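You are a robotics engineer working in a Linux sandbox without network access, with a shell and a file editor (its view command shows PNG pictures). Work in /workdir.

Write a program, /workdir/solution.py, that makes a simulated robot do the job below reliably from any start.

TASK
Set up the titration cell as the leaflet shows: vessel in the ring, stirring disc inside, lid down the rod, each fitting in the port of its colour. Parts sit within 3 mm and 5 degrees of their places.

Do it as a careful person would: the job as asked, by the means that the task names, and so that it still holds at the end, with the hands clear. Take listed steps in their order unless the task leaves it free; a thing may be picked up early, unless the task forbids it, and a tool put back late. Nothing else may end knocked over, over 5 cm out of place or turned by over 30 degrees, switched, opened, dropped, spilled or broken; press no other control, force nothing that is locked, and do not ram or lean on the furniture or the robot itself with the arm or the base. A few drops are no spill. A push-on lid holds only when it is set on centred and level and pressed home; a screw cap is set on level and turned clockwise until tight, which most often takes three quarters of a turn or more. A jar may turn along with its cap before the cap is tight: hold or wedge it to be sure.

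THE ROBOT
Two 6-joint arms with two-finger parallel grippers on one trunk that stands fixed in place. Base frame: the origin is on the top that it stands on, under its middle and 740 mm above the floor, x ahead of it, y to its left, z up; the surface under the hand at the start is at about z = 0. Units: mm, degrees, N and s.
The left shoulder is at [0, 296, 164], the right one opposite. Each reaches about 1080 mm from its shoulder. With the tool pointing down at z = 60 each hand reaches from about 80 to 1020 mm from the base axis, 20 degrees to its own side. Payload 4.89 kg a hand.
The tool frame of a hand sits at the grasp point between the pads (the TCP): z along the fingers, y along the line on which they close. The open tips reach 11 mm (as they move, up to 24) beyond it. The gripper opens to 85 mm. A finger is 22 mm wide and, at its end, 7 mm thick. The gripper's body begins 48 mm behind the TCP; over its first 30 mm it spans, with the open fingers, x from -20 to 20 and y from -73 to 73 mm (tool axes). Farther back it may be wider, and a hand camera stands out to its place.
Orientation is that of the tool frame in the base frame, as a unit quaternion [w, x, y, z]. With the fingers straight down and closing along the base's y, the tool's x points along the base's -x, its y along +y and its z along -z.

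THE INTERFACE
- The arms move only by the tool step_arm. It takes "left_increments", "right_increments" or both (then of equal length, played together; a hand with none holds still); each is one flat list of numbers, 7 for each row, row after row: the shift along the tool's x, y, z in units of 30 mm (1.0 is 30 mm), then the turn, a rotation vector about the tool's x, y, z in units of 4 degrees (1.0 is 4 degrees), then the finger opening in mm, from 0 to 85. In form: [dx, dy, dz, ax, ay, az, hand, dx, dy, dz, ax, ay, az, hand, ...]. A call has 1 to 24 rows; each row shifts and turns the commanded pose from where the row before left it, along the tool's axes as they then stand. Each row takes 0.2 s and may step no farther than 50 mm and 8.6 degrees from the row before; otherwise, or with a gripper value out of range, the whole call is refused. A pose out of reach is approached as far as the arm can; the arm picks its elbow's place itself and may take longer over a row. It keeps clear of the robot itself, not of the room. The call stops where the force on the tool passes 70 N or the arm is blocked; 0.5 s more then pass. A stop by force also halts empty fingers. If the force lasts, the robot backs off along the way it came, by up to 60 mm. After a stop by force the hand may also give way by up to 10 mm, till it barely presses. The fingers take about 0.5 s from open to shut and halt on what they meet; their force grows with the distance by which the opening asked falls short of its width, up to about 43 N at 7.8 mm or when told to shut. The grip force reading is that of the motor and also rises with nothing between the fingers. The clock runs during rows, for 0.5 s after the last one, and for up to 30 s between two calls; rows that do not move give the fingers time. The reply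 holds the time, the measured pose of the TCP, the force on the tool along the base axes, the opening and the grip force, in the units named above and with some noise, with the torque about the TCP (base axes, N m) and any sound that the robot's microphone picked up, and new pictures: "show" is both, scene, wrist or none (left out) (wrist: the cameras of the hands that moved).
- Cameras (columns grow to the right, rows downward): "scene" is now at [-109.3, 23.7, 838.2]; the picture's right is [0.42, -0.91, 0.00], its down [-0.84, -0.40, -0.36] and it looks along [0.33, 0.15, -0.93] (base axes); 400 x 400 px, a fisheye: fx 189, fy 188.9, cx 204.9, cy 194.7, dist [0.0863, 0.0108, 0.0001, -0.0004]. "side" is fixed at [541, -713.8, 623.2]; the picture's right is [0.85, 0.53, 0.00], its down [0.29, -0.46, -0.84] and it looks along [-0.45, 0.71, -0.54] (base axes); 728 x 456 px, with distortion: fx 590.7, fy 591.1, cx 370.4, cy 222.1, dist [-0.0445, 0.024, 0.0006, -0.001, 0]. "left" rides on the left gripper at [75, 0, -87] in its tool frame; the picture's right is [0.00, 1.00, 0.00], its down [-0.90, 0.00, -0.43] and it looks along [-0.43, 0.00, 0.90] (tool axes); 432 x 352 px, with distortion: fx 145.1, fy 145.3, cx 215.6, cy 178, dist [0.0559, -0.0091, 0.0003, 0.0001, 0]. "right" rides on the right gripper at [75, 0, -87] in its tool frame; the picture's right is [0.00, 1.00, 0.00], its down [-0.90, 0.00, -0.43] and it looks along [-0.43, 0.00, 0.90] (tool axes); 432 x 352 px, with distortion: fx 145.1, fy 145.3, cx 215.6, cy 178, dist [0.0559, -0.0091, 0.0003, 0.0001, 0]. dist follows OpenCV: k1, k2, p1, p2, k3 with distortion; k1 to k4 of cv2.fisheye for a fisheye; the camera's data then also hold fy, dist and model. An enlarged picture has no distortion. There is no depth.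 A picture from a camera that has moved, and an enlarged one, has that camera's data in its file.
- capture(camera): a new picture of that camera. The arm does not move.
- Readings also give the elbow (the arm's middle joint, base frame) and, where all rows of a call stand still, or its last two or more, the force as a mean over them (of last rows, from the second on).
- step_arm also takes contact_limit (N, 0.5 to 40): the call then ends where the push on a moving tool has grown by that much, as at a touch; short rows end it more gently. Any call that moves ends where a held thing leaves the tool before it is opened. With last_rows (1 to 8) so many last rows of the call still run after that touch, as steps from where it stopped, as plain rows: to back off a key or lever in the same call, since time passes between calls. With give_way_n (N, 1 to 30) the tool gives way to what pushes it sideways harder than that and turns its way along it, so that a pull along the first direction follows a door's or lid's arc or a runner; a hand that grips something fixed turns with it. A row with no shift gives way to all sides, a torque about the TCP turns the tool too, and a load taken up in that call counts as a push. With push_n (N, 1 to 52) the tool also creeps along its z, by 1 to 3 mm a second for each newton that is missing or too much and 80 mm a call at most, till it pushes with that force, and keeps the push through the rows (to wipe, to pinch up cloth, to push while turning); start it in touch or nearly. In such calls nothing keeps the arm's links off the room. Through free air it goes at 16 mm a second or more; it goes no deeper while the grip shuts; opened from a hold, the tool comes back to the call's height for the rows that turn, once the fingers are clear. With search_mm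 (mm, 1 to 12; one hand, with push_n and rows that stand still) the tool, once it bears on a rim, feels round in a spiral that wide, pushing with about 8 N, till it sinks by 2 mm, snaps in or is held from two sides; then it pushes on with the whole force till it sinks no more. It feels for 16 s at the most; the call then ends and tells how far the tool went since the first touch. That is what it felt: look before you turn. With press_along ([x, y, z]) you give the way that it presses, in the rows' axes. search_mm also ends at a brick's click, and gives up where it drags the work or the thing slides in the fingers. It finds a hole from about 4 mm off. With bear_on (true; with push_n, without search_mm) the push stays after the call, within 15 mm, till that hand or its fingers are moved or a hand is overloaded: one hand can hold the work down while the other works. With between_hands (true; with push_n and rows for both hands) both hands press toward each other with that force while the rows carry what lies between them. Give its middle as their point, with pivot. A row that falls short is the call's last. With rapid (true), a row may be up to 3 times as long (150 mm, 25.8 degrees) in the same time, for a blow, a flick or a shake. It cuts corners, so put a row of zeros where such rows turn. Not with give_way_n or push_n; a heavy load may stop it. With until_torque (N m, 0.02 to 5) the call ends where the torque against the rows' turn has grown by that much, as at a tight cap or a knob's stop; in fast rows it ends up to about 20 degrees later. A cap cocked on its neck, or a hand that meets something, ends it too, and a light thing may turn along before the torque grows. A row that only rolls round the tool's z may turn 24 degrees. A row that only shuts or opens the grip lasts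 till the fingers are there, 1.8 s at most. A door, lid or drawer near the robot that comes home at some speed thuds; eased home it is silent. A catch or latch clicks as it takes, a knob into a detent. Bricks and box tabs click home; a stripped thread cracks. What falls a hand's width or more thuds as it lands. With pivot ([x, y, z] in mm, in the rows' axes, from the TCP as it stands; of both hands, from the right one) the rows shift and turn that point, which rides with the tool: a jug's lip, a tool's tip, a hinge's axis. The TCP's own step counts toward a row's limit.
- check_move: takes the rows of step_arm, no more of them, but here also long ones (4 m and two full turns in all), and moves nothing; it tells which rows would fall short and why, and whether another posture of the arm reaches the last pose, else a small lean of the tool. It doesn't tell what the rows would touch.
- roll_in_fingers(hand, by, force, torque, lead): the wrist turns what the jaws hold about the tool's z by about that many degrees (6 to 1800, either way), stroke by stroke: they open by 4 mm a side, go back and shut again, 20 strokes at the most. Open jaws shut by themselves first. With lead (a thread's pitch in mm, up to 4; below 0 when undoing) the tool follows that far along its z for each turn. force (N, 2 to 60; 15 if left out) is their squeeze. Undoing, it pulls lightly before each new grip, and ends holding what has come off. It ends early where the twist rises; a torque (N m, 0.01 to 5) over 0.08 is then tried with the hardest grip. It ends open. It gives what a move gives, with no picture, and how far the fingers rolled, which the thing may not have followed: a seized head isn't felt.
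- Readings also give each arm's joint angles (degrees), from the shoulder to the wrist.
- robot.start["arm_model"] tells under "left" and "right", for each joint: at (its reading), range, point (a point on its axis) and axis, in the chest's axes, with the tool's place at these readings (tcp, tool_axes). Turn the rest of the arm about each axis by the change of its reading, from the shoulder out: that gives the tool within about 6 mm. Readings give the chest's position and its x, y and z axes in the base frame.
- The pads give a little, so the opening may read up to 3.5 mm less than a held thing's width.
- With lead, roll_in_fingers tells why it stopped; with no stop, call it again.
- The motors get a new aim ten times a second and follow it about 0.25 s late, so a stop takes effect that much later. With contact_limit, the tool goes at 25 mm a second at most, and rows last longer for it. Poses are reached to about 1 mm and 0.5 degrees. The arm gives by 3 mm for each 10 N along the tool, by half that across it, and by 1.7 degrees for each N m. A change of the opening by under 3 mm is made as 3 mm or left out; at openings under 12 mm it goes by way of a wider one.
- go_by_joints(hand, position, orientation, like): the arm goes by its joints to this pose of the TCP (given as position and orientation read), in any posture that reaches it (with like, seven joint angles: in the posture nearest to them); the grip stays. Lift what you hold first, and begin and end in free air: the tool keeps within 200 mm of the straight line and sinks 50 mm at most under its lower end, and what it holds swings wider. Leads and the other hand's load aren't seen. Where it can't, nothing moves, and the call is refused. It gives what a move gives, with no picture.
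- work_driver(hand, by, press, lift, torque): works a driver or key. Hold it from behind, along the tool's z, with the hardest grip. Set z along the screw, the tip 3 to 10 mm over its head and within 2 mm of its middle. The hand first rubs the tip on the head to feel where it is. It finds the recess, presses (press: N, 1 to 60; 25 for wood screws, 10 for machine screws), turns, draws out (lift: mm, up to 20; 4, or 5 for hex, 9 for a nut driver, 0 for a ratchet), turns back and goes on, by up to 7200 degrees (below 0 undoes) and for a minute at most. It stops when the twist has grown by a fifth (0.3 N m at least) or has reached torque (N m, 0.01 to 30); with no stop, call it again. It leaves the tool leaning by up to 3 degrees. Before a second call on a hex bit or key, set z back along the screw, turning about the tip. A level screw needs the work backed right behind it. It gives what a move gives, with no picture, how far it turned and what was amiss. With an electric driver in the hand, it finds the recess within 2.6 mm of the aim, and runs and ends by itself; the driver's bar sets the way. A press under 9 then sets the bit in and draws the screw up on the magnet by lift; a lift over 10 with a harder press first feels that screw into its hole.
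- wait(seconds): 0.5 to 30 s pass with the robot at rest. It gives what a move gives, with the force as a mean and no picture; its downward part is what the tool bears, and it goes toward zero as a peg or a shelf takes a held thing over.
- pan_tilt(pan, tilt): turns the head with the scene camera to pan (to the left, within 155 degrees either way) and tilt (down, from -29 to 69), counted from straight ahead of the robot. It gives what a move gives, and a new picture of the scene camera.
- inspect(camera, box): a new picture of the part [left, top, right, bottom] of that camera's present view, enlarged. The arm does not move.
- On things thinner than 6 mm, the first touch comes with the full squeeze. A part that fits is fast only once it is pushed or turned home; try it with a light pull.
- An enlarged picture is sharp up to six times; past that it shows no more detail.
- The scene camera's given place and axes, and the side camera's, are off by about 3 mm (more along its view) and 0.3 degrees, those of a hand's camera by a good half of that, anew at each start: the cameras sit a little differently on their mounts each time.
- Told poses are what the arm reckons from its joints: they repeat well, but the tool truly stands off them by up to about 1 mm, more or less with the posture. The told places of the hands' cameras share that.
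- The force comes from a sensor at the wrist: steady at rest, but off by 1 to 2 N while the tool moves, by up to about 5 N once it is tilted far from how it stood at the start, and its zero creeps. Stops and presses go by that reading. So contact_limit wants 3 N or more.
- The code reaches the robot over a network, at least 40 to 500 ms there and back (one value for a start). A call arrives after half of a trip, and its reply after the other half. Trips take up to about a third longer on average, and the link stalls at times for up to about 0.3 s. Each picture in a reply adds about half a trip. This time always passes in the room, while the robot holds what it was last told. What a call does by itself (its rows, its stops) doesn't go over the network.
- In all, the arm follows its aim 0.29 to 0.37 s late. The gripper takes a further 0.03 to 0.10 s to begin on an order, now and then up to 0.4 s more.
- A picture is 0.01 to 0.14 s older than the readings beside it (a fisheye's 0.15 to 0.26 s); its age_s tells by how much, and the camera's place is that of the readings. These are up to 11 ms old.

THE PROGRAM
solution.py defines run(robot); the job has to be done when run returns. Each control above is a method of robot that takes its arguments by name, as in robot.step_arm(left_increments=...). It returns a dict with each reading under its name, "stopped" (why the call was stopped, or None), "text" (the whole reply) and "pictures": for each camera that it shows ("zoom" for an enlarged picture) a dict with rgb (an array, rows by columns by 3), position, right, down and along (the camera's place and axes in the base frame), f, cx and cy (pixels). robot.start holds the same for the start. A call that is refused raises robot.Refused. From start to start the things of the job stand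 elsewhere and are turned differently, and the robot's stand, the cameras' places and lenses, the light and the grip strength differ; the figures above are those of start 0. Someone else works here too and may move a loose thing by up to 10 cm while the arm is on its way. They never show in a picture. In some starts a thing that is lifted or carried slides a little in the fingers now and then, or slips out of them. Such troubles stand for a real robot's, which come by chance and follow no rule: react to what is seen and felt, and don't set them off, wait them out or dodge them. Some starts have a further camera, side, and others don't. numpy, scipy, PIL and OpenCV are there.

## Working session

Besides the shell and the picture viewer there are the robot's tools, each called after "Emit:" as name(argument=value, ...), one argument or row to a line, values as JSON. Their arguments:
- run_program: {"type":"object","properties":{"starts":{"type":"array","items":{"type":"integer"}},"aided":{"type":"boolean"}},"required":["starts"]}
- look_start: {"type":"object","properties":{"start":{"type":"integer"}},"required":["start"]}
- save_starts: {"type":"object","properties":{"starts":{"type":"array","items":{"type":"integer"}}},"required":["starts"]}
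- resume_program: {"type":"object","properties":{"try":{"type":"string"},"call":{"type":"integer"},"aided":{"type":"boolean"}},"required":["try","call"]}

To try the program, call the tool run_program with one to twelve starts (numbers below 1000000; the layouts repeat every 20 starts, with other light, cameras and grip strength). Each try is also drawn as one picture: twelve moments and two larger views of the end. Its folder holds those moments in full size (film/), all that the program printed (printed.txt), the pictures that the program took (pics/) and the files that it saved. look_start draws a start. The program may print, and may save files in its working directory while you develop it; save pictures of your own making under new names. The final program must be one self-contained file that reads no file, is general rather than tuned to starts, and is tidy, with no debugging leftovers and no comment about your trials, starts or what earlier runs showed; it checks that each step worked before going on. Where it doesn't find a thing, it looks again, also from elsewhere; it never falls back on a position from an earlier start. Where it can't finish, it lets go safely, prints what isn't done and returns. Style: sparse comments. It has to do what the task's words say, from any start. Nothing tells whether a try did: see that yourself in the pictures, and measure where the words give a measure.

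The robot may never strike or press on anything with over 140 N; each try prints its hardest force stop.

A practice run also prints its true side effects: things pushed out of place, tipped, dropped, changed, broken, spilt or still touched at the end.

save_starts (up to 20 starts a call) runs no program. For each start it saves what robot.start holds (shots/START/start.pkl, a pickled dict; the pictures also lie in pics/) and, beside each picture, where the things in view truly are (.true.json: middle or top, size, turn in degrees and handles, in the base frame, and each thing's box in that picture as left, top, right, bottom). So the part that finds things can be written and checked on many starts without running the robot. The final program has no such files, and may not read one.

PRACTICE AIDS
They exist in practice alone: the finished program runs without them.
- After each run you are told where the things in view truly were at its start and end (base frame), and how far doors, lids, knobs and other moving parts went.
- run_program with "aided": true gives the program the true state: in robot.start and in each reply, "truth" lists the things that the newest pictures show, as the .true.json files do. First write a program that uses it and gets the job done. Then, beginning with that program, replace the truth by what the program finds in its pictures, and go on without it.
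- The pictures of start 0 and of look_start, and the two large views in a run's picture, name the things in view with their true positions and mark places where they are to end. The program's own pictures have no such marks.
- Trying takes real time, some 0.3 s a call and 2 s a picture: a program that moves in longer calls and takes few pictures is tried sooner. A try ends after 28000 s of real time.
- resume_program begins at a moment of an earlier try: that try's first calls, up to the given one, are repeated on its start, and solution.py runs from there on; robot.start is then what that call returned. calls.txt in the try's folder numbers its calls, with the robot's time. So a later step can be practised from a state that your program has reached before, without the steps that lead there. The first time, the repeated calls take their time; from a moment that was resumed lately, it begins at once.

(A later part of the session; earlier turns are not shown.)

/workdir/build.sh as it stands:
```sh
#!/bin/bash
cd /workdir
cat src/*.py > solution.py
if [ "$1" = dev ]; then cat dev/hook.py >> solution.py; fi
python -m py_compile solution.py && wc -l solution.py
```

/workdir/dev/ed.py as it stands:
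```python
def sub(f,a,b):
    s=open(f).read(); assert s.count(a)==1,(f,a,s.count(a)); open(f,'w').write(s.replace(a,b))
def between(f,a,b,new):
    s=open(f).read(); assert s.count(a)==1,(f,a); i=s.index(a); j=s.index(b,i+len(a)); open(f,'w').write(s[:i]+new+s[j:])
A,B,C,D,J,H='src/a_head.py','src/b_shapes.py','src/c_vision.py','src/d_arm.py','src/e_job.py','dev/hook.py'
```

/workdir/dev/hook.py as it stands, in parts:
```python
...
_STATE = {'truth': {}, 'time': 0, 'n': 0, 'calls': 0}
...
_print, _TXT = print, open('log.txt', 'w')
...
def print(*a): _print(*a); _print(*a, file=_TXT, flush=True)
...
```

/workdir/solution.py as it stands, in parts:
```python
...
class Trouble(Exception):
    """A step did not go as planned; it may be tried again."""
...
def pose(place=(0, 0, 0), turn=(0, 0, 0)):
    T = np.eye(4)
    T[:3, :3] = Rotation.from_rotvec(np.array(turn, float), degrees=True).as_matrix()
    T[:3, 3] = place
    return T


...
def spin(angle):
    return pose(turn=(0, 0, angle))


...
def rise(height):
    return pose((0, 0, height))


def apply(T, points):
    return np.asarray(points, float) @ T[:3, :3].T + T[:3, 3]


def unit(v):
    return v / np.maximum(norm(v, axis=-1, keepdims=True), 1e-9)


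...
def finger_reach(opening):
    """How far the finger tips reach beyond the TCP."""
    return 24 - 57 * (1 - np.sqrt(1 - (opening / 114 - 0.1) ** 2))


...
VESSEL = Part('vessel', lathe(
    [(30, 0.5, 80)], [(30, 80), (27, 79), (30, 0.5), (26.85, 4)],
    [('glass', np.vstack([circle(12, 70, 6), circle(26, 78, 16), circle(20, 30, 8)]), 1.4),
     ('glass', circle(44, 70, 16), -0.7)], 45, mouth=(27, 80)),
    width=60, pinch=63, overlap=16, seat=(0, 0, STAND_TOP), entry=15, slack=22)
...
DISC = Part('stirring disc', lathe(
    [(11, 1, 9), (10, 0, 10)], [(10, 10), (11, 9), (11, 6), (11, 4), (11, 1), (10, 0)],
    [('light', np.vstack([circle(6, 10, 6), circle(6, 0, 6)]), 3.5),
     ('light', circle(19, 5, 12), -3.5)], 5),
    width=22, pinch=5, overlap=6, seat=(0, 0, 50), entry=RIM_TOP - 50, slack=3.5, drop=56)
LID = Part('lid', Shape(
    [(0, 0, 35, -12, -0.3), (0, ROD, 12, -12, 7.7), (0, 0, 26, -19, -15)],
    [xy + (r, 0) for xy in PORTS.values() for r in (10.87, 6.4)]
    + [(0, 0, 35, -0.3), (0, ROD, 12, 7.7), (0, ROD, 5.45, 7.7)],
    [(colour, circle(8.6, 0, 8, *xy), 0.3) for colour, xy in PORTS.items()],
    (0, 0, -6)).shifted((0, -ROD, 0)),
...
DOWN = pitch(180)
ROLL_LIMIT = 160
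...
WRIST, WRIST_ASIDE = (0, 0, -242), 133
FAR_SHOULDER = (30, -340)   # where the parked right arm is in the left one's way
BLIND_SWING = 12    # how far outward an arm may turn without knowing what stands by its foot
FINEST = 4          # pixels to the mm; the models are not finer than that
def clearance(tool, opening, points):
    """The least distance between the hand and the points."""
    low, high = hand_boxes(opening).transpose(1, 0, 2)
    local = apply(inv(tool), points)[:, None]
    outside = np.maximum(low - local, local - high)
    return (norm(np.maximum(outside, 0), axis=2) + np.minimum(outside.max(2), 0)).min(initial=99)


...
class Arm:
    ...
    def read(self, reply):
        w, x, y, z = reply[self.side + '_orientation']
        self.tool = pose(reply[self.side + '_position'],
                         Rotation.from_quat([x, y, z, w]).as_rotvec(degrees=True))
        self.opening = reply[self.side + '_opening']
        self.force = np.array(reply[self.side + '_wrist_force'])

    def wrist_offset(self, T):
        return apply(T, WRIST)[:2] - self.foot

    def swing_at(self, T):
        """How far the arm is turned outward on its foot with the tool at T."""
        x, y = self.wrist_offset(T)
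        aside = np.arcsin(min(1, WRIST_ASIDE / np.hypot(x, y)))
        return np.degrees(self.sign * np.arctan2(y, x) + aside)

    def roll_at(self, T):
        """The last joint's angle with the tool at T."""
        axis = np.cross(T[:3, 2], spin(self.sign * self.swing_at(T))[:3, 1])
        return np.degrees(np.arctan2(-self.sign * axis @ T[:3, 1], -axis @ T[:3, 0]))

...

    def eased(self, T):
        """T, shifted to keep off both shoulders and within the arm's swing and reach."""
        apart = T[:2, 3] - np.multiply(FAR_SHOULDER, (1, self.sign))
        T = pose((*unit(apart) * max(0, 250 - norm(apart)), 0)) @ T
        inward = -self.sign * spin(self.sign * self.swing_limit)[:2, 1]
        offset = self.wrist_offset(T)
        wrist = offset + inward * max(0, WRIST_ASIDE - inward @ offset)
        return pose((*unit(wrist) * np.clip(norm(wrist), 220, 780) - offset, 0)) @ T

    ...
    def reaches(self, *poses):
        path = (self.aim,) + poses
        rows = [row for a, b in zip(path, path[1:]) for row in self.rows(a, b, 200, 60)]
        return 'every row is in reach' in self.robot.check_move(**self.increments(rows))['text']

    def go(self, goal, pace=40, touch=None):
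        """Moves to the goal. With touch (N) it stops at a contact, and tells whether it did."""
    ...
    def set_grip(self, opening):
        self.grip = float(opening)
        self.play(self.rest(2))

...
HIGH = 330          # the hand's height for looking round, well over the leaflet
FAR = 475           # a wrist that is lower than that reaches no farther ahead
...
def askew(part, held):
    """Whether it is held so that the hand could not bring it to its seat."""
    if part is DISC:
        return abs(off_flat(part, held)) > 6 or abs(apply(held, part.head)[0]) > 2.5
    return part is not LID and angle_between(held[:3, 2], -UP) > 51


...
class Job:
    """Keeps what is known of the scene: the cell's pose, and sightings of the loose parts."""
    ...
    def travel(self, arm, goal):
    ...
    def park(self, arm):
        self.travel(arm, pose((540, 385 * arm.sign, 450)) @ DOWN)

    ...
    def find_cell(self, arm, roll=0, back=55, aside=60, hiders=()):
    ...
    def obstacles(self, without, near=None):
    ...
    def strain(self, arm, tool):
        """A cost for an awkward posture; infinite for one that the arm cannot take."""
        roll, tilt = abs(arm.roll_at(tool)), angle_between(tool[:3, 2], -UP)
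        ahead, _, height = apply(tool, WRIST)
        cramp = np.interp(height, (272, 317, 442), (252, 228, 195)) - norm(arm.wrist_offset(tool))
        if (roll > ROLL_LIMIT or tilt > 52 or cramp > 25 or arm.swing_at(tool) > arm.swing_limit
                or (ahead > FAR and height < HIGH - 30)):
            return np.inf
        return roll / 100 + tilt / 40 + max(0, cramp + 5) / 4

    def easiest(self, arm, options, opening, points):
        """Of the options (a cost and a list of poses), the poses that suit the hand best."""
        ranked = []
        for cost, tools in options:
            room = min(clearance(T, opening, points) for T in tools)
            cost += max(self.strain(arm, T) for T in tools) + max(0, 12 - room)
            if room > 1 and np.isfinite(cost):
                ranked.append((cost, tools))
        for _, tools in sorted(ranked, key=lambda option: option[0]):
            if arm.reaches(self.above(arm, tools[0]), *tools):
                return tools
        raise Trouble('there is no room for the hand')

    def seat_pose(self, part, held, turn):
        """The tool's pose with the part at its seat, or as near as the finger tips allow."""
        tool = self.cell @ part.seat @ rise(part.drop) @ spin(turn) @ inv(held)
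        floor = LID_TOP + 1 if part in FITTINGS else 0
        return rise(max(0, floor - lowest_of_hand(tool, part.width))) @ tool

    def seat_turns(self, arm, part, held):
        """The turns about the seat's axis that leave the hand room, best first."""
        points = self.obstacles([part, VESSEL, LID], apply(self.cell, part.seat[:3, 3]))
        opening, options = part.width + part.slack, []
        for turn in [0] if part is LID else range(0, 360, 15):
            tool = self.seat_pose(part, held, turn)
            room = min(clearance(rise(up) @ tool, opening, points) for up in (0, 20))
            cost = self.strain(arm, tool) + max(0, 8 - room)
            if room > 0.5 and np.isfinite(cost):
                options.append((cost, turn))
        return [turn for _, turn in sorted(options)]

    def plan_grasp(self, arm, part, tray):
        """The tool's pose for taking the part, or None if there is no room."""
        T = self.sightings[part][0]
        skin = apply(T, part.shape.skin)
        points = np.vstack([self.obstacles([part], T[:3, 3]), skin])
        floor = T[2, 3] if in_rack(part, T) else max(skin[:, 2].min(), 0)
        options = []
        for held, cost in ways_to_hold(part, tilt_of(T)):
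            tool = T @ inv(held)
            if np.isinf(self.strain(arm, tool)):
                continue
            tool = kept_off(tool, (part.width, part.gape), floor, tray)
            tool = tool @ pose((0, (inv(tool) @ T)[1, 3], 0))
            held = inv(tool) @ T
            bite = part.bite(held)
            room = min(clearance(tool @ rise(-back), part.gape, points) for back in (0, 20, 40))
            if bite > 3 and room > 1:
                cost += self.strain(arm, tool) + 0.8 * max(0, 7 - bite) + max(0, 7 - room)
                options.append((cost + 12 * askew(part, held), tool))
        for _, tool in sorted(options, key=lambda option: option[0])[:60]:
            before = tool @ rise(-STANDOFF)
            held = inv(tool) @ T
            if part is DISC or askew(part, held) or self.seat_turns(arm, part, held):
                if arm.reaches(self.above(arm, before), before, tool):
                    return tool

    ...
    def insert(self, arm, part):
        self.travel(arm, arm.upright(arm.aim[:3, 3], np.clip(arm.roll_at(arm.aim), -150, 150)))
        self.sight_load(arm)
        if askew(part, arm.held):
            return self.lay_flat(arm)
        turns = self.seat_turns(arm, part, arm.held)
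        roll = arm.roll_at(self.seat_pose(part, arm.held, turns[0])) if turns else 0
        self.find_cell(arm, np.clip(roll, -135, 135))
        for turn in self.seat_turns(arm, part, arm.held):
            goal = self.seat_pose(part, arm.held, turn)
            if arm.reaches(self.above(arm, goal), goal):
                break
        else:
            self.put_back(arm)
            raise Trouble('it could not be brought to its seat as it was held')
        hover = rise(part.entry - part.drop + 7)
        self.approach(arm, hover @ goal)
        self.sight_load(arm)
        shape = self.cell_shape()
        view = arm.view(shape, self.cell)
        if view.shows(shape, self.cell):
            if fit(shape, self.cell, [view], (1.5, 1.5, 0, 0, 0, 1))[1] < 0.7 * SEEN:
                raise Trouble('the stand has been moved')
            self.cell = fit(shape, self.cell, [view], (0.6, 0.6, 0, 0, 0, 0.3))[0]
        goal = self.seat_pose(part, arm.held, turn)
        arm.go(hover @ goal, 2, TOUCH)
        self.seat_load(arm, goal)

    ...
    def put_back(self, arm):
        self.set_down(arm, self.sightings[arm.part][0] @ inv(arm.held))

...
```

```bash
cd /workdir && cat > /tmp/p.py <<'EOF'
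exec(open('dev/ed.py').read())
sub(D, '''FAR_SHOULDER = (30, -340)   # where the parked right arm is in the left one's way
''', '''BERTHS = {(-110, 0): 200, (30, -340): 250}  # what the left hand gives the mast and the right arm
''')
sub(D, '''    def eased(self, T):
        """T, shifted to keep off both shoulders and within the arm's swing and reach."""
        apart = T[:2, 3] - np.multiply(FAR_SHOULDER, (1, self.sign))
        T = pose((*unit(apart) * max(0, 250 - norm(apart)), 0)) @ T
''', '''    def crowding(self, point):
        """The shift that takes a hand at this point clear of the mast and the other arm."""
        shift = np.zeros(2)
        for (x, y), berth in BERTHS.items():
            apart = point[:2] + shift - (x, y * self.sign)
            shift += unit(apart) * max(0, berth - norm(apart))
        return shift

    def eased(self, T):
        """T, shifted to keep off the robot itself and within the arm's swing and reach."""
        T = pose((*self.crowding(T[:3, 3]), 0)) @ T
''')
between(J, '''        ahead, _, height = apply(tool, WRIST)
''', '''    def easiest''', '''        ahead, _, height = wrist = apply(tool, WRIST)
        cramp = np.interp(height, (272, 317, 442), (252, 228, 195)) - norm(arm.wrist_offset(tool))
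        crowd = norm(arm.crowding(wrist))
        if (roll > ROLL_LIMIT or tilt > 52 or arm.swing_at(tool) > arm.swing_limit
                or cramp > 25 or crowd > 45 or (ahead > FAR and height < HIGH - 30)):
            return np.inf
        overhang = max(0, ahead - max(tool[0, 3], FAR - 50))
        return roll / 100 + tilt / 40 + max(0, cramp + 5) / 4 + crowd / 15 + overhang / 30

''')
between(J, '''    def seat_turns(self, arm, part, held):
''', '''    def plan_grasp''', '''    def seat_turn(self, arm, part, held):
        """The turn about the seat's axis that suits the hand best, or None if none will do."""
        points = self.obstacles([part, VESSEL, LID], apply(self.cell, part.seat[:3, 3]))
        opening, options = part.width + part.slack, []
        for turn in [0] if part is LID else range(0, 360, 15):
            tool = self.seat_pose(part, held, turn)
            room = min(clearance(rise(up) @ tool, opening, points) for up in (0, 20))
            cost = self.strain(arm, tool) + max(0, 8 - room)
            if room > 0.5 and np.isfinite(cost):
                options.append((cost, turn, tool))
        for _, turn, tool in sorted(options):
            if arm.reaches(rise(part.entry + 20) @ tool, tool):
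                return turn

''')
sub(J, "key=lambda option: option[0])[:60]:", "key=lambda option: option[0])[:120]:")
sub(J, "if part is DISC or askew(part, held) or self.seat_turns(arm, part, held):", "if part is DISC or askew(part, held) or self.seat_turn(arm, part, held) is not None:")
between(J, '''        turns = self.seat_turns(arm, part, arm.held)
''', '''        hover = rise(part.entry''', '''        turn = self.seat_turn(arm, part, arm.held)
        roll = 0 if turn is None else arm.roll_at(self.seat_pose(part, arm.held, turn))
        self.find_cell(arm, np.clip(roll, -135, 135))
        turn = self.seat_turn(arm, part, arm.held)
        if turn is None:
            self.put_back(arm)
            raise Trouble('it could not be brought to its seat as it was held')
        goal = self.seat_pose(part, arm.held, turn)
''')
EOF
python /tmp/p.py && awk 'length>100' src/*.py; grep -n "seat_turns\|FAR_SHOULDER" src/*.py dev/hook.py
cat > dev/shift.py <<'EOF'

# ---- dev: drags the stand to a chosen place first
_run3 = run
def run(robot):
    t = robot.start['truth']; t = t['things'] if isinstance(t, dict) else t
    s = [x for x in t if 'titration stand' in x['name']][0]
    c = np.array(s['centre'][:2], float)
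    target = np.array(min(TARGETS, key=lambda e: norm(c - e[0]))[1], float)
    ring = pose((*c, 0)) @ spin(s['yaw']) @ pose((0, -14.5, 0))
    job = Job(robot); L, R = job.left, job.right
    for arm in (L, R): arm.go(rise(max(0, HIGH - arm.aim[2, 3])) @ arm.aim)
    job.park(R)
    tools = [ring @ rise(47.5 + finger_reach(76)) @ spin(a) @ DOWN for a in (0, 180, 30, 210, -30, 150)]
    move = pose((*(target - c), 0))
    tool = min([T for T in tools if L.reaches(rise(150) @ T, T, move @ T)] or tools, key=lambda T: abs(L.roll_at(T)))
    job.travel(L, tool); L.go(rise(3) @ tool, 10); L.go(tool, 3, 8); L.set_grip(0)
    for step, pace in ((rise(1), 3), (move, 6), (rise(-1), 3)):
        try: L.go(step @ L.aim, pace)
        except Trouble as e: _print('prelude', e)
    L.set_grip(85); L.go(rise(150) @ L.aim, 20); L.go(pose((330, 100, 330)) @ DOWN)
    r = robot.wait(seconds=0.5)
    class Again:
        Refused = robot.Refused
        start = {**robot.start, **r, 'pictures': {**robot.capture(camera='left')['pictures'], **robot.capture(camera='right')['pictures']}}
        def __getattr__(self, name): return getattr(robot, name)
    _STATE['arms'] = []; _STATE['t0'] = 0
    _run3(Again())
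EOF
cat > mkshift.sh <<'EOF'
#!/bin/bash
cd /workdir; ./build.sh dev; echo "TARGETS = $1" >> solution.py; cat dev/shift.py >> solution.py; python -m py_compile solution.py
EOF
chmod +x mkshift.sh; ./mkshift.sh "[((307,-170),(222,-222)), ((239,-67),(178,-146)), ((185,-19),(135,-105)), ((225,-16),(125,-16)), ((342,77),(262,137)), ((254,-34),(190,-110))]"
```

```text
1610 solution.py
```

Emit:
run_program(
  starts=[67,76,74,71,55,70],
  aided=true,
)

```text
start 67: the program ran to its end; ended at 442 s after 277 calls; force stops 0; side effects: tc lid is still touched; picture: runs/067_start67/film.png
truly, at the start (base frame, mm): titration stand middle [307.0, -170.0, 80.0], turned 106.0 degrees; titration vessel middle [303.0, 218.0, 48.0], turned -102.0 degrees; stirring disc middle [239.0, 232.0, 13.0], turned -102.0 degrees; cell lid middle [294.0, 101.0, 22.0], turned 114.0 degrees; septum plug middle [307.0, -420.0, 76.0], turned -95.0 degrees; dosing tip middle [314.0, -336.0, 61.0], turned -95.0 degrees; platinum electrode middle [303.0, -462.0, 69.0], turned -95.0 degrees; drying tube middle [310.0, -378.0, 102.0], turned -95.0 degrees; titration cell leaflet middle [534.0, -131.0, 133.0], turned -85.0 degrees; cell parts holder middle [263.0, 165.0, 4.0], turned -102.0 degrees; lens wipe box middle [590.0, -610.0, 35.0], turned -97.0 degrees
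truly, at the end (base frame, mm): titration stand middle [223.0, -222.0, 80.0], turned 102.0 degrees; titration vessel middle [237.0, -219.0, 86.0], turned -135.0 degrees; stirring disc middle [237.0, -219.0, 55.0], turned -132.0 degrees; cell lid middle [216.0, -223.0, 149.0], turned 102.0 degrees; septum plug middle [307.0, -420.0, 76.0], turned -95.0 degrees; dosing tip middle [314.0, -336.0, 61.0], turned -95.0 degrees; platinum electrode middle [303.0, -462.0, 69.0], turned -95.0 degrees; drying tube middle [310.0, -378.0, 102.0], turned -95.0 degrees; fitting holder middle [305.0, -398.0, 37.0], turned -95.0 degrees; titration cell leaflet middle [534.0, -131.0, 133.0], turned -85.0 degrees; cell parts holder middle [263.0, 165.0, 4.0], turned -102.0 degrees
lid: the left arm did not get where it was going
lid: it could not be brought to its seat as it was held
lid: its seat is not under it
lid: the left arm did not get where it was going
lid: the left arm did not get where it was going
lid: the left arm did not get where it was going
lid: the left arm did not get where it was going
lid: the left arm did not get where it was going
lid: the left arm did not get where it was going
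lid: the left arm did not get where it was going
lid: the left arm did not get where it was going
lid: the left arm did not get where it was going
lid: the left arm did not get where it was going
lid: the left arm did not get where it was going
lid: the left arm did not get where it was going
lid: the left arm did not get where it was going
lid: the left arm did not get where it was going
lid: the left arm did not get where it was going
the left arm did not get where it was going
Not done: lid, septum plug, dosing tip, platinum electrode, drying tube
views 52 cpu 18

start 76: the program crashed; ended at 6 s after 6 calls; force stops 0; side effects: none; picture: runs/067_start76/film.png
truly, at the start (base frame, mm): titration stand middle [239.0, -67.0, 80.0], turned -68.0 degrees; titration vessel middle [330.0, 220.0, 48.0], turned -34.0 degrees; stirring disc middle [235.0, 211.0, 13.0], turned -89.0 degrees; cell lid middle [315.0, 83.0, 22.0], turned -172.0 degrees; septum plug middle [287.0, -311.0, 76.0], turned -90.0 degrees; dosing tip middle [286.0, -227.0, 61.0], turned -90.0 degrees; platinum electrode middle [287.0, -353.0, 69.0], turned -90.0 degrees; drying tube middle [286.0, -269.0, 102.0], turned -90.0 degrees; titration cell leaflet middle [509.0, -129.0, 133.0], turned -94.0 degrees; fitting holder middle [282.0, -290.0, 37.0], turned -90.0 degrees; lens wipe box middle [590.0, -560.0, 35.0], turned -97.0 degrees
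truly, at the end (base frame, mm): titration stand middle [239.0, -67.0, 80.0], turned -68.0 degrees; titration vessel middle [330.0, 220.0, 48.0], turned -34.0 degrees; stirring disc middle [235.0, 211.0, 13.0], turned -89.0 degrees; cell lid middle [315.0, 83.0, 22.0], turned -172.0 degrees; septum plug middle [287.0, -311.0, 76.0], turned -90.0 degrees; dosing tip middle [286.0, -227.0, 61.0], turned -90.0 degrees; platinum electrode middle [287.0, -353.0, 69.0], turned -90.0 degrees; drying tube middle [286.0, -269.0, 102.0], turned -90.0 degrees; titration cell leaflet middle [509.0, -129.0, 133.0], turned -94.0 degrees
Traceback (most recent call last):
  File "solution.py", line 1626, in run
    tool = min([T for T in tools if L.reaches(rise(150) @ T, T, move @ T)] or tools, key=lambda T: abs(L.roll_at(T)))
                                    ~~~~~~~~~^^^^^^^^^^^^^^^^^^^^^^^^^^^^
  File "solution.py", line 1553, in new
    s = show(self, r, *a, **k)
  File "solution.py", line 1574, in <lambda>
    _wrap(Arm, 'reaches', lambda s, r, *p: None if r else _STATE['text'][:200].replace('\n', ' '))
                                                          ~~~~~~^^^^^^^^
KeyError: 'text'

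start 74: the program ran to its end; ended at 531 s after 374 calls; force stops 0; side effects: none; picture: runs/067_start74/film.png
truly, at the start (base frame, mm): titration stand middle [185.0, -19.0, 80.0], turned -172.0 degrees; titration vessel middle [268.0, 330.0, 48.0], turned 120.0 degrees; stirring disc middle [195.0, 288.0, 13.0], turned 50.0 degrees; cell lid middle [251.0, 161.0, 22.0], turned -106.0 degrees; septum plug middle [222.0, -263.0, 76.0], turned -101.0 degrees; dosing tip middle [238.0, -180.0, 61.0], turned -101.0 degrees; platinum electrode middle [213.0, -304.0, 69.0], turned -101.0 degrees; drying tube middle [230.0, -221.0, 102.0], turned -101.0 degrees; lens wipe box middle [540.0, -510.0, 35.0], turned -97.0 degrees; titration cell leaflet middle [456.0, 64.0, 133.0], turned -84.0 degrees; fitting holder middle [222.0, -241.0, 37.0], turned -101.0 degrees
truly, at the end (base frame, mm): titration stand middle [135.0, -104.0, 80.0], turned -168.0 degrees; titration vessel middle [133.0, -90.0, 86.0], turned 41.0 degrees; stirring disc middle [133.0, -91.0, 55.0], turned 1.0 degrees; cell lid middle [137.0, -112.0, 133.0], turned -169.0 degrees; septum plug middle [143.0, -76.0, 140.0], turned -117.0 degrees; dosing tip middle [118.0, -81.0, 125.0], turned -148.0 degrees; platinum electrode middle [148.0, -101.0, 133.0], turned 18.0 degrees; drying tube middle [123.0, -106.0, 166.0], turned -102.0 degrees; lens wipe box middle [540.0, -510.0, 35.0], turned -97.0 degrees
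The cell is set up.
views 99 cpu 35

start 71: the program crashed; ended at 8 s after 9 calls; force stops 0; side effects: none; picture: runs/067_start71/film.png
truly, at the start (base frame, mm): titration stand middle [225.0, -16.0, 80.0], turned 146.0 degrees; titration vessel middle [263.0, 278.0, 48.0], turned 78.0 degrees; stirring disc middle [188.0, 327.0, 10.0], turned 23.0 degrees; cell lid middle [188.0, 151.0, 22.0], turned -66.0 degrees; septum plug middle [207.0, -311.0, 76.0], turned -93.0 degrees; dosing tip middle [212.0, -227.0, 61.0], turned -93.0 degrees; platinum electrode middle [205.0, -353.0, 69.0], turned -93.0 degrees; drying tube middle [210.0, -269.0, 102.0], turned -93.0 degrees; lens wipe box middle [540.0, -510.0, 35.0], turned -97.0 degrees; titration cell leaflet middle [455.0, 0.0, 133.0], turned -97.0 degrees; fitting holder middle [205.0, -290.0, 37.0], turned -93.0 degrees
truly, at the end (base frame, mm): titration stand middle [225.0, -16.0, 80.0], turned 146.0 degrees; titration vessel middle [263.0, 278.0, 48.0], turned 78.0 degrees; stirring disc middle [188.0, 327.0, 10.0], turned 23.0 degrees; cell lid middle [188.0, 151.0, 22.0], turned -66.0 degrees; septum plug middle [207.0, -311.0, 76.0], turned -93.0 degrees; dosing tip middle [212.0, -227.0, 61.0], turned -93.0 degrees; platinum electrode middle [205.0, -353.0, 69.0], turned -93.0 degrees; drying tube middle [210.0, -269.0, 102.0], turned -93.0 degrees; titration cell leaflet middle [455.0, 0.0, 133.0], turned -97.0 degrees; lens wipe box middle [540.0, -510.0, 35.0], turned -97.0 degrees
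Traceback (most recent call last):
  File "solution.py", line 1626, in run
    tool = min([T for T in tools if L.reaches(rise(150) @ T, T, move @ T)] or tools, key=lambda T: abs(L.roll_at(T)))
                                    ~~~~~~~~~^^^^^^^^^^^^^^^^^^^^^^^^^^^^
  File "solution.py", line 1553, in new
    s = show(self, r, *a, **k)
  File "solution.py", line 1574, in <lambda>
    _wrap(Arm, 'reaches', lambda s, r, *p: None if r else _STATE['text'][:200].replace('\n', ' '))
                                                          ~~~~~~^^^^^^^^
KeyError: 'text'

start 55: the program ran to its end; ended at 534 s after 383 calls; force stops 0; side effects: none; picture: runs/067_start55/film.png
truly, at the start (base frame, mm): titration stand middle [342.0, 77.0, 80.0], turned 66.0 degrees; titration vessel middle [344.0, 412.0, 48.0], turned -33.0 degrees; stirring disc middle [272.0, 406.0, 13.0], turned -100.0 degrees; cell lid middle [371.0, 309.0, 22.0], turned -97.0 degrees; septum plug middle [349.0, -149.0, 76.0], turned -56.0 degrees; dosing tip middle [302.0, -80.0, 61.0], turned -56.0 degrees; platinum electrode middle [372.0, -184.0, 69.0], turned -56.0 degrees; drying tube middle [326.0, -115.0, 102.0], turned -56.0 degrees; label tape roll middle [640.0, 590.0, 10.0], turned -90.0 degrees; titration cell leaflet middle [593.0, 28.0, 133.0], turned -87.0 degrees; fitting holder middle [334.0, -134.0, 37.0], turned -56.0 degrees; lens wipe box middle [640.0, -410.0, 35.0], turned -97.0 degrees
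truly, at the end (base frame, mm): titration stand middle [191.0, 146.0, 80.0], turned 58.0 degrees; titration vessel middle [203.0, 139.0, 86.0], turned -96.0 degrees; stirring disc middle [190.0, 131.0, 55.0], turned -140.0 degrees; cell lid middle [184.0, 150.0, 133.0], turned 58.0 degrees; septum plug middle [207.0, 122.0, 140.0], turned 33.0 degrees; dosing tip middle [219.0, 143.0, 125.0], turned -87.0 degrees; platinum electrode middle [185.0, 135.0, 133.0], turned -88.0 degrees; drying tube middle [199.0, 157.0, 166.0], turned -28.0 degrees; lens wipe box middle [640.0, -410.0, 35.0], turned -97.0 degrees
The cell is set up.
views 107 cpu 33

start 70: the program ran to its end; ended at 458 s after 338 calls; force stops 1, the hardest at 70 N; side effects: none; picture: runs/067_start70/film.png
truly, at the start (base frame, mm): titration stand middle [254.0, -34.0, 80.0], turned 166.0 degrees; titration vessel middle [317.0, 288.0, 48.0], turned -115.0 degrees; stirring disc middle [257.0, 316.0, 13.0], turned -115.0 degrees; cell lid middle [296.0, 140.0, 22.0], turned -78.0 degrees; septum plug middle [267.0, -289.0, 76.0], turned -101.0 degrees; dosing tip middle [283.0, -207.0, 61.0], turned -101.0 degrees; platinum electrode middle [260.0, -331.0, 69.0], turned -101.0 degrees; drying tube middle [275.0, -248.0, 102.0], turned -101.0 degrees; titration cell leaflet middle [531.0, 80.0, 133.0], turned -99.0 degrees; lens wipe box middle [590.0, -510.0, 35.0], turned -97.0 degrees
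truly, at the end (base frame, mm): titration stand middle [208.0, -85.0, 80.0], turned 170.0 degrees; titration vessel middle [211.0, -71.0, 86.0], turned -170.0 degrees; stirring disc middle [211.0, -71.0, 55.0], turned -172.0 degrees; cell lid middle [208.0, -92.0, 133.0], turned 169.0 degrees; septum plug middle [227.0, -61.0, 140.0], turned -114.0 degrees; dosing tip middle [202.0, -56.0, 125.0], turned -156.0 degrees; platinum electrode middle [222.0, -85.0, 133.0], turned 9.0 degrees; drying tube middle [197.0, -81.0, 166.0], turned -126.0 degrees; lens wipe box middle [590.0, -510.0, 35.0], turned -97.0 degrees
prelude the left arm did not get where it was going
The cell is set up.
views 91 cpu 30
```

```bash
cd /workdir; awk '/plan_grasp lid/{f=1} f' runs/067_start67/log.txt | grep -v "sight_load\|release\|SOUND" | head -36 | cut -c1-230
```

```text
[124   230] plan_grasp lid bite 18.5 tool [258.2  88.2  38.4] tilt 30 lean 30 roll 56 swing -21/60 (0.4s)
[128   249]   fit#130 pick v[33] g0.90 at [253.2  83.2  27.8] tilt 0.3 hd 113.6 moved [ 0.8 -0.5 -0.1]
[128   249]   fit#131 pick v[31, 32, 33] g0.88 at [252.5  83.6  27.7] tilt 0.0 hd 113.6 moved [ 0.1 -0.1 -0.1]
[131   257]       truth cell lid base [293. 104.  22.] 117.0 1
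[131   257] take lid opening 23.7 held [  2.3   0.   12.   94.  122.3  24.9] (0.0s)
[132   258]       truth cell lid HAND [-39.2  -8.9  -4.4] 117.0 1
[134   263]       truth cell lid HAND [-39.4  -8.6  -4.6] 97.0 31
[136   263] reaches left hand would fall short: row 3 (row 3: the arm would meet the other arm; short by 3.0 mm and 0.0 degrees; no clear posture reaches the last pose from here; it does with the tool turned by [-13.0, - (0.0s)
[140   270]   fit#135 find_cell v[35, 36] g0.72 at [ 237.1 -218.5    0. ] tilt 0.0 hd 102.2 moved [ 0.   0.2 -0. ]
[142   274]       truth cell lid HAND [-39.2  -8.1  -4.4] 99.0 4
lid: the left arm did not get where it was going
[153   298]       truth cell lid HAND [-38.8  -8.4  -5.2] 95.0 30
[155   298] reaches left hand would fall short: row 2 (row 2: the arm would meet the other arm; short by 3.0 mm and 0.0 degrees; no clear posture reaches the last pose from here; it does with the tool turned by [-13.0, - (0.0s)
[159   305]   fit#142 find_cell v[40, 41] g0.68 at [ 236.9 -218.3    0. ] tilt 0.0 hd 102.0 moved [-0.2  0.1 -0. ]
[160   305] reaches left hand would fall short: row 3 (row 3: the arm would meet the other arm; short by 3.0 mm and 0.0 degrees; no clear posture reaches the last pose from here; it does with the tool turned by [-13.0, - (0.0s)
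[161   310]       truth cell lid HAND [-38.9  -8.5  -4.3] 110.0 4
[164   321] play stopped in row 9 (left hand): TOUCH {'contact_limit': 5} at [257.1  86.6  34.7] F [-0.1, -0.8, 0.6] (0.0s)
[166   324]       truth cell lid base [294.  99.  22.] 110.0 0
lid: it could not be brought to its seat as it was held
[172   334]   fit#143 find_cell v[42, 43] g0.81 at [ 236.7 -218.6    0. ] tilt 0.0 hd 101.9 moved [-0.2 -0.2  0. ]
[172   334] offset_from_seat lid None g0.01 #145 (0.5s)
[176   342]   fit#146 locate v[44, 45] g0.92 at [252.   84.1  28.1] tilt 0.5 hd 110.1 moved [ 2.4 -2.7  2.6]
[176   342] locate lid [251.9  84.1  27.7   0.    0.  110.1] g0.92 #146 (0.3s)
[177   342] reaches left hand would fall short: row 2, 3 (row 2: the arm would meet the other arm; short by 18.0 mm and 3.0 degrees; no clear posture reaches the last pose from here) (0.0s)
[178   342] reaches left hand would fall short: row 2, 3 (row 2: the arm would meet the other arm; short by 12.0 mm and 1.0 degrees; no clear posture reaches the last pose from here) (0.0s)
[179   342] reaches left hand would fall short: row 2, 3 (row 2: the arm would meet the other arm; short by 4.0 mm and 1.0 degrees; no clear posture reaches the last pose from here; it does with the tool turned by [-28.0 (0.0s)
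[180   342] reaches left hand would fall short: row 2, 3 (row 2: the arm would meet the other arm; short by 28.0 mm and 5.0 degrees; no clear posture reaches the last pose from here; it does with the tool turned by [-28. (0.0s)
[181   342] reaches left hand would fall short: row 4 (row 4: the arm would meet the other arm; short by 53.0 mm and 0.0 degrees; no clear posture reaches the last pose from here; it does with the tool turned by [-29.0,  (0.0s)
[182   342] reaches left hand would fall short: row 2, 3 (row 2: the arm would meet the other arm; short by 27.0 mm and 1.0 degrees; no clear posture reaches the last pose from here) (0.0s)
[183   342] reaches left hand would fall short: row 2, 3 (row 2: the arm would meet the other arm; short by 12.0 mm and 1.0 degrees; no clear posture reaches the last pose from here) (0.0s)
[184   342] reaches left hand would fall short: row 2, 3 (row 2: the arm would meet the other arm; short by 4.0 mm and 1.0 degrees; no clear posture reaches the last pose from here; it does with the tool turned by [-13.0 (0.0s)
[185   342] reaches left hand would fall short: row 3 (row 3: the arm would meet the other arm; short by 22.0 mm and 0.0 degrees; no clear posture reaches the last pose from here; it does with the tool turned by [-14.0,  (0.0s)
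[186   342] reaches left hand would fall short: row 4 (row 4: the arm would meet the other arm; short by 25.0 mm and 0.0 degrees; no clear posture reaches the last pose from here; it does with the tool turned by [-14.0,  (0.0s)
[187   342] reaches left hand would fall short: row 4 (row 4: the arm would meet the other arm; short by 54.0 mm and 1.0 degrees; another posture of the arm reaches the last pose) (0.0s)
[188   342] reaches left hand would fall short: row 2, 3 (row 2: the arm would meet the other arm; short by 29.0 mm and 7.0 degrees; no clear posture reaches the last pose from here; it does with the tool turned by [1.0, (0.0s)
[189   342] reaches left hand would fall short: row 3, 4 (row 3: the arm would meet the other arm; short by 9.0 mm and 4.0 degrees; no clear posture reaches the last pose from here) (0.0s)
```

```bash
cd /workdir && grep -v "sight_load\|release\| insert v\| pick v\|find_cell\| scan \|locate" runs/067_start55/log.txt | awk '/lower stirring/{f=1} f' | head -50 | cut -c1-170
```

```text
[107   190] lower stirring disc left 0.6 xy [-0.2 -0.2] F [-0.6, -0.1, 0.7] (0.0s)
[108   191]       truth stirring disc base [207. 133.  55.] -143.0 0
[115   198] offset_from_seat stirring disc [-1.5 -6.2  0.8 -0.   0.   0. ] g0.92 #140 (0.4s)
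[116   198] plan_tipping lift 32 roll 4 dir [-0.4  0.2 -0.9] (0.6s)
[121   210] take vessel opening 60.1 held [-26.3   0.   59.7 113.2 113.4  25.5] (0.0s)
[122   212]       truth titration vessel HAND [-10.3  -0.3  23.3] -95.0 0
[122   212]       truth stirring disc base [207. 133.  87.] -143.0 0
[124   215] rock 16.0 dwell 0 from (array([-1.9, -6. ,  0.6]), 0.88, 39) (0.0s)
[126   217]       truth stirring disc base [205. 136.  87.] -143.0 0
[126   217] rock 17.2 dwell 0 from (array([-1.3, -4.4,  0.3]), 0.83, 40) (0.0s)
[128   220]       truth stirring disc base [203. 138.  87.] -143.0 0
[128   220] rock 16.4 dwell 0 from (array([-0.4, -2. ,  0.2]), 0.83, 41) (0.0s)
[129   220] coax_disc (array([-0. ,  0.3,  0.4]), 0.86, 42) (0.9s)
[130   222]       truth stirring disc base [203. 138.  77.] -143.0 0
[131   225]       truth stirring disc base [203. 138.  57.] -143.0 0
[132   227]       truth stirring disc base [203. 138.  55.] -143.0 0
[132   227] play stopped in row 5 (left hand): TOUCH {'contact_limit': 4} at [204.  137.5 111.3] F [-0.6, 0.1, 1.3] (0.0s)
[132   227] lower vessel left 0.1 xy [-0.  -0.3] F [-0.6, 0.1, 1.3] (0.0s)
[133   228]       truth titration vessel base [203. 138.  86.] -95.0 0
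[139   235] offset_from_seat vessel [ 0.1 -0.3  0.7  0.2 -0.1 -0. ] g0.86 #187 (0.2s)
[143   238] offset_from_seat stirring disc [ 0.4  0.1  0.5 -0.   0.  -0. ] g0.92 #196 (0.5s)
[149   243] plan_grasp lid bite 17.0 tool [414.  303.5  40.1] tilt 0 lean 0 roll 5 swing 3/60 (0.2s)
[155   258] take lid opening 23.1 held [   0.8    0.    14.   142.3 -109.5   -0.3] (0.0s)
[156   259]       truth cell lid HAND [43.4 11.6 19. ] -97.0 0
[161   268]       truth cell lid HAND [44.5 11.8 20.4] 82.0 2
[172   281]       truth cell lid HAND [44.7 11.6 20. ] 58.0 0
[172   281] play stopped in row 5 (left hand): TOUCH {'contact_limit': 4} at [145.4 174.8 151.6] F [-0.7, -0.1, 1.0] (0.0s)
[172   281] lower lid left -0.4 xy [-0.2  0.4] F [-0.7, -0.1, 1.0] (0.0s)
[173   282]       truth cell lid base [185. 150. 133.] 58.0 0
[179   289] offset_from_seat lid [ 0.8  0.2  0.2 -0.2 -0.1 -0.6] g0.90 #209 (0.4s)
[191   313] calibrate right [-1.04, -0.79, 0.3, -0.1, 0.12, -0.01] cell [202.9 138.9   0.   -0.   -0.   57.6] (0.5s)
[205   327] plan_grasp septum plug bite 13.0 tool [ 349.2 -149.   101.1] tilt 0 lean 0 roll 54 swing -24/60 (1.1s)
[211   340] take septum plug opening 16.1 held [  0.2   0.   27.2  46.4 173.8   0.4] (0.0s)
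[212   342]       truth septum plug HAND [-0.  -0.  26.2] -56.0 1
[227   358]       truth stirring disc base [190. 130.  55.] -140.0 0
[228   360]       truth septum plug HAND [ 0.9  0.  24.7] 33.0 0
[229   361] lower septum plug left -0.5 xy [0.4 0.8] F [1.5, 0.4, 6.0] (0.0s)
[230   363]       truth septum plug base [207. 122. 140.] 33.0 0
[235   368] offset_from_seat septum plug [-0.   0.3  0.4  0.1  0.7 -0. ] g0.82 #239 (0.3s)
[236   368] easiest [207.2 121.8 179.8] tilt 0 roll -0 (0.0s)
[239   374] play stopped in row 7 (right hand): the force on the tool changed by as muc {'contact_limit': 5} at [206.6 121.5 179.8] F [0.3, 0.0, 1.6] (0.0s)
[248   384] offset_from_seat septum plug [ 0.1  0.1  0.5 -0.1  0.3  0. ] g0.86 #242 (0.3s)
[254   388] plan_grasp dosing tip bite 17.5 tool [302.6 -79.  110. ] tilt 0 lean 0 roll -54 swing -36/60 (1.8s)
[260   401] take dosing tip opening 14.0 held [   0.3    0.    36.1  127.  -127.4   -0.2] (0.0s)
[261   403]       truth dosing tip HAND [ 1.4  0.6 48.8] -56.0 1
[278   426] play stopped in row 5 (right hand): the force on the tool changed by as muc {'contact_limit': 4} at [220.2 144.2 173.7] F [0.2, -0.3, 1.0] (0.0s)
[278   426] lower dosing tip left -0.4 xy [0.2 0.2] F [0.2, -0.3, 1.0] (0.0s)
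[279   427]       truth dosing tip base [220. 144. 125.] -87.0 1
[285   433] offset_from_seat dosing tip [-0.7  0.1  0.4  0.7  1.1  0. ] g0.90 #257 (0.3s)
[291   438] plan_grasp platinum electrode bite 18.5 tool [ 372.6 -183.9  121.6] tilt 0 lean 0 roll 2 swing -17/60 (0.8s)
```

```bash
cd /workdir && awk '{n=substr($0,2,4)+0} n>=219 && n<=231' runs/067_start55/log.txt | cut -c1-190; awk '$2>350 && $2<366' runs/067_start55/calls.txt; cat dev/exp_head.py; grep -h "lower septum plug" runs/0[4-6]*/log.txt | awk '{print}' | sed -E 's/.*left //; s/ \(.*//' | sort -n | awk '{printf "%s | ", $0} NR%3==0{print ""}' | head -30
```

```text
[220   350]   fit#231 find_cell v[69, 70] g0.85 at [202.7 139.1  -0. ] tilt 0.0 hd 57.5 moved [-0.3  0.2 -0. ]
[224   354]   fit#232 sight_load v[71] g0.80 at [206.7 121.7 159.1] tilt 0.1 hd 87.1 moved [-0.3 -0.  -0.1 -0.   0.   0. ]
[224   354]   fit#233 sight_load v[71] g0.81 at [206.8 121.8 158.8] tilt 0.3 hd 87.1 moved [-0.  -0.  -0.5 -0.   0.5  0. ]
[224   354]   fit#234 sight_load v[71] g0.80 at [206.7 121.6 159.1] tilt 0.1 hd 87.1 moved [-0.3 -0.  -0.2 -0.   0.3  0. ]
[225   354]   fit#235 insert v[72] g0.69 at [202.9 138.9  -0. ] tilt 0.0 hd 57.7 moved [ 0.2 -0.2  0. ]
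[225   354]   fit#236 insert v[72] g0.69 at [202.9 138.9  -0. ] tilt 0.0 hd 57.7 moved [ 0.2 -0.2  0. ]
[227   358]       truth stirring disc base [190. 130.  55.] -140.0 0
[228   360]       truth septum plug HAND [ 0.9  0.  24.7] 33.0 0
[229   361] lower septum plug left -0.5 xy [0.4 0.8] F [1.5, 0.4, 6.0] (0.0s)
[230   363]       truth septum plug base [207. 122. 140.] 33.0 0
[230   363] release 24 -> 24.7 (0.0s)
244 350.1 s check_move
245 351.6 s step_arm
246 353.7 s step_arm
247 353.8 s inspect
248 354.0 s inspect
249 355.2 s step_arm
250 358.1 s step_arm
251 359.8 s step_arm
252 360.9 s step_arm
253 363.0 s step_arm
254 364.9 s step_arm

class Spy:
    def __init__(s, robot): s._r = robot; s.start = robot.start; s.Refused = robot.Refused; s.truth = robot.start.get('truth'); s.last = None
    def __getattr__(s, name):
        def call(**k):
            r = getattr(s._r, name)(**k); s.last = r if 'time' in r else s.last
            if r.get('truth'): s.truth = r['truth']
            return r
        return call
    def thing(s, name):
        t = s.truth; t = t['things'] if isinstance(t, dict) else t
        return next((x for x in t if name in x['name']), None)

import pickle
def setup(robot):
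    r = Spy(robot)
    r.start = dict(r.start); r.start['arm_model'] = {'left': {'point': [[60, 420, 0]]}}
    r.start['pictures'] = r.capture(camera='left')['pictures']
    arm = Arm(r, 'left'); arm.swing_limit = 88
    return r, arm
-1.6 xy [0.2 0.5] F [-0.3, 0.4, -1.7] | -0.5 xy [0.4 0.8] F [1.5, 0.4, 6.0] | -0.4 xy [-0.7  0.1] F [-0.1, 0.0, 1.3] | 
-0.4 xy [0.8 0.4] F [0.8, -0.6, 4.8] | -0.3 xy [0.2 0.1] F [0.7, 2.4, 1.0] | -0.2 xy [0.4 0.3] F [-0.1, 0.2, 2.1] | 
-0.1 xy [ 0.6 -0.2] F [1.1, 0.2, 3.5] | -0.1 xy [-0.3  0.4] F [0.0, 0.7, 1.1] | -0.0 xy [0.1 0.3] F [0.9, 1.1, 2.7] | 
-0.0 xy [0.3 0.3] F [1.0, 0.0, 1.6] | 0.1 xy [0.7 0.6] F [0.9, 0.6, 5.4] | 0.2 xy [0.5 1. ] F [2.0, -0.8, 3.7] | 
0.5 xy [0.8 0. ] F [0.2, -0.5, -0.3] | 0.6 xy [-0.2 -0.2] F [1.3, 0.2, 5.1] | 0.9 xy [0.8 1.1] F [0.1, -0.9, 0.6] | 
1.0 xy [-0.1  0.3] F [0.3, 0.9, 4.1] | 1.2 xy [ 0.6 -0.8] F [0.9, -0.3, 3.8] | 1.8 xy [0.4 0.6] F [0.1, 0.0, 3.8] | 
2.2 xy [ 1.5 -0.7] F [1.8, -1.7, 2.9] | 2.4 xy [ 0.2 -0.2] F [0.6, -0.8, 4.0] | 3.7 xy [0.1 0.6] F [0.3, -0.4, -1.0] | 
4.1 xy [0.3 0.6] F [1.7, -0.2, 4.5] | 4.4 xy [ 0.8 -0.3] F [0.8, 0.8, 1.0] | 4.5 xy [1.3 0.8] F [0.0, -0.4, 4.6] | 
4.7 xy [1.4 1.1] F [-0.3, -0.1, 1.4] | 4.8 xy [-0.1  0.3] F [0.0, -0.5, -1.2] | 4.9 xy [0.7 0.7] F [0.2, -0.1, 5.1] | 
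5.1 xy [-0.1 -0.1] F [2.6, 2.2, 1.1] | 5.2 xy [0.8 0.4] F [-0.9, -0.4, 3.5] | 5.3 xy [-0.1  0.2] F [0.6, -0.6, 3.6] | 
5.4 xy [0.9 0.4] F [0.4, -0.1, 1.6] | 5.5 xy [0.7 0.1] F [-0.3, -0.5, 4.6] | 6.0 xy [0.8 0.7] F [0.1, 0.0, 7.4] | 
6.4 xy [-0.2 -0.4] F [0.6, -0.9, 1.8] | 6.6 xy [0.9 1.5] F [0.8, 1.2, 3.5] | 7.0 xy [-0.3  0.6] F [-0.8, 0.2, 4.2] | 
7.6 xy [0.2 0.7] F [0.5, -1.2, 1.2] | 8.4 xy [0.5 0.1] F [1.3, -0.5, 1.0] | 8.6 xy [ 0.3 -0.1] F [0.9, 1.1, 3.7] | 
8.6 xy [0.2 0.2] F [0.1, 0.7, -1.3] | 8.7 xy [0.2 0.8] F [-1.0, 1.2, -1.9] | 9.3 xy [-0.5 -0.3] F [0.5, -0.3, -1.3] | 
10.1 xy [0.7 0.3] F [0.5, 0.1, -0.6] | 11.8 xy [0.8 0.5] F [-1.1, -1.2, 3.2] | 12.2 xy [0.5 0.5] F [-0.3, -1.1, 4.4] | 
12.5 xy [1.  0.3] F [-0.5, -0.3, 5.7] | 14.0 xy [-0.6 -0.2] F [0.6, -0.2, -1.0] | 
```

```bash
cd /workdir && cat > dev/kick.py <<'EOF'
import numpy as np
def show(r, tag):
    t = r['truth']; t = t['things'] if isinstance(t, dict) else t
    print(tag, round(r['time'], 1), r['right_position'], r['right_wrist_force'], (r['stopped'] or '')[:30], [(x['name'][-5:], x['centre'], x['yaw'], x['tilt']) for x in t if x['name'][-4:] in ('disc', 'ssel', ' lid', 'plug')], [l for l in r['text'].split('\n') if l.startswith('heard')])
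def run(robot):
    r = robot.capture(camera='right')
    show(robot.wait(seconds=0.5), 'start')
    for rows, limit in PLAN:
        opts = {'contact_limit': limit} if limit else {}
        show(robot.step_arm(right_increments=[v for d in rows for v in (0, 0, d / 30, 0, 0, 0, 0)], **opts), f'{sum(rows):.1f}')
EOF
(cat dev/kick.py; echo "PLAN=[([1.95]*10+[0],14),([1]*8,4)]") > solution.py
```

```text
(no output)
```

Emit:
resume_program(
  try="runs/067_start55",
  call=249,
  aided=true,
)

```text
start 55: the program ran to its end; ended at 360 s after 4 calls; force stops 0; side effects: tc plug is still touched; picture: runs/068_start55/film.png
truly, at the start (base frame, mm): titration stand middle [342.0, 77.0, 80.0], turned 66.0 degrees; titration vessel middle [344.0, 412.0, 48.0], turned -33.0 degrees; stirring disc middle [272.0, 406.0, 13.0], turned -100.0 degrees; cell lid middle [371.0, 309.0, 22.0], turned -97.0 degrees; septum plug middle [349.0, -149.0, 76.0], turned -56.0 degrees; dosing tip middle [302.0, -80.0, 61.0], turned -56.0 degrees; platinum electrode middle [372.0, -184.0, 69.0], turned -56.0 degrees; drying tube middle [326.0, -115.0, 102.0], turned -56.0 degrees; label tape roll middle [640.0, 590.0, 10.0], turned -90.0 degrees; titration cell leaflet middle [593.0, 28.0, 133.0], turned -87.0 degrees; fitting holder middle [334.0, -134.0, 37.0], turned -56.0 degrees; lens wipe box middle [640.0, -410.0, 35.0], turned -97.0 degrees
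truly, at the end (base frame, mm): titration stand middle [191.0, 146.0, 80.0], turned 58.0 degrees; titration vessel middle [203.0, 138.0, 86.0], turned -95.0 degrees; stirring disc middle [203.0, 138.0, 55.0], turned -143.0 degrees; cell lid middle [185.0, 150.0, 133.0], turned 58.0 degrees; septum plug middle [207.0, 122.0, 150.0], turned 32.0 degrees; dosing tip middle [303.0, -79.0, 61.0], turned -57.0 degrees; platinum electrode middle [372.0, -184.0, 69.0], turned -56.0 degrees; drying tube middle [326.0, -114.0, 102.0], turned -56.0 degrees; cell parts holder middle [299.0, 340.0, 4.0], turned -100.0 degrees; fitting holder middle [334.0, -134.0, 37.0], turned -56.0 degrees; titration cell leaflet middle [593.0, 28.0, 133.0], turned -87.0 degrees
start 356.4 [207.0, 122.0, 186.1] [0.2, 0.0, 0.4]  [('essel', [203.0, 138.0, 86.0], -95.0, 0), (' disc', [203.0, 138.0, 55.0], -143.0, 0), ('l lid', [185.0, 150.0, 133.0], 58.0, 0), (' plug', [207.0, 122.0, 161.0], 32.0, 1)] []
19.5 358.9 [207.5, 122.4, 176.5] [0.2, 0.1, -0.6] stopped in row 9 (right hand): [('essel', [203.0, 138.0, 86.0], -95.0, 0), (' disc', [203.0, 138.0, 55.0], -143.0, 0), ('l lid', [185.0, 150.0, 133.0], 58.0, 1), (' plug', [207.0, 122.0, 151.0], 32.0, 0)] []
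8.0 360.3 [207.2, 122.3, 175.5] [0.2, -0.1, 0.4] stopped in row 4 (right hand): [('essel', [203.0, 138.0, 86.0], -95.0, 0), (' disc', [203.0, 138.0, 55.0], -143.0, 0), ('l lid', [185.0, 150.0, 133.0], 58.0, 0), (' plug', [207.0, 122.0, 150.0], 32.0, 0)] []
```

```bash
cd /workdir && (cat dev/kick.py; echo "PLAN=[]") > solution.py; ls runs/067_start55 runs/068_start55; awk '{n=substr($0,2,4)+0} /septum plug/ && /lower|truth/ || /truth stirring/ || /play/ && n>200 && n<260' runs/044_start60/log.txt | cut -c1-170 | tail -8; ls -d runs/04[5-9]* runs/05[0-5]* | tr '\n' ' '
```

```text
runs/067_start55:
calls.txt
film
film.png
log.pkl
log.txt
pics
printed.txt
solution.py

runs/068_start55:
calls.txt
film
film.png
pics
printed.txt
solution.py
[210   385] play stopped in row 10 (right hand): the force on the tool changed by as mu {'contact_limit': 14} at [261.6 -33.1 174. ] F [-0.6, 0.2, -0.1] (0.0s)
[212   388] lower septum plug left 7.0 xy [-0.3  0.6] F [-0.8, 0.2, 4.2] (0.0s)
[215   409] play stopped in row 4 (right hand): the force on the tool changed by as muc {'contact_limit': 4} at [259.3 -36.6 169.7] F [2.6, 2.2, 1.1] (0.0s)
[215   409] lower septum plug left 5.1 xy [-0.1 -0.1] F [2.6, 2.2, 1.1] (0.0s)
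[224   423] play stopped in row 7 (right hand): the force on the tool changed by as muc {'contact_limit': 5} at [260.1 -34.5 183.9] F [-0.4, 0.9, 1.4] (0.0s)
runs/045_start60 runs/046_start60 runs/047_start60 runs/048_start60 runs/049_start60 runs/050_start60 runs/051_start60 runs/052_start60 runs/053_start60 runs/054_start60 runs/055_start60 
```

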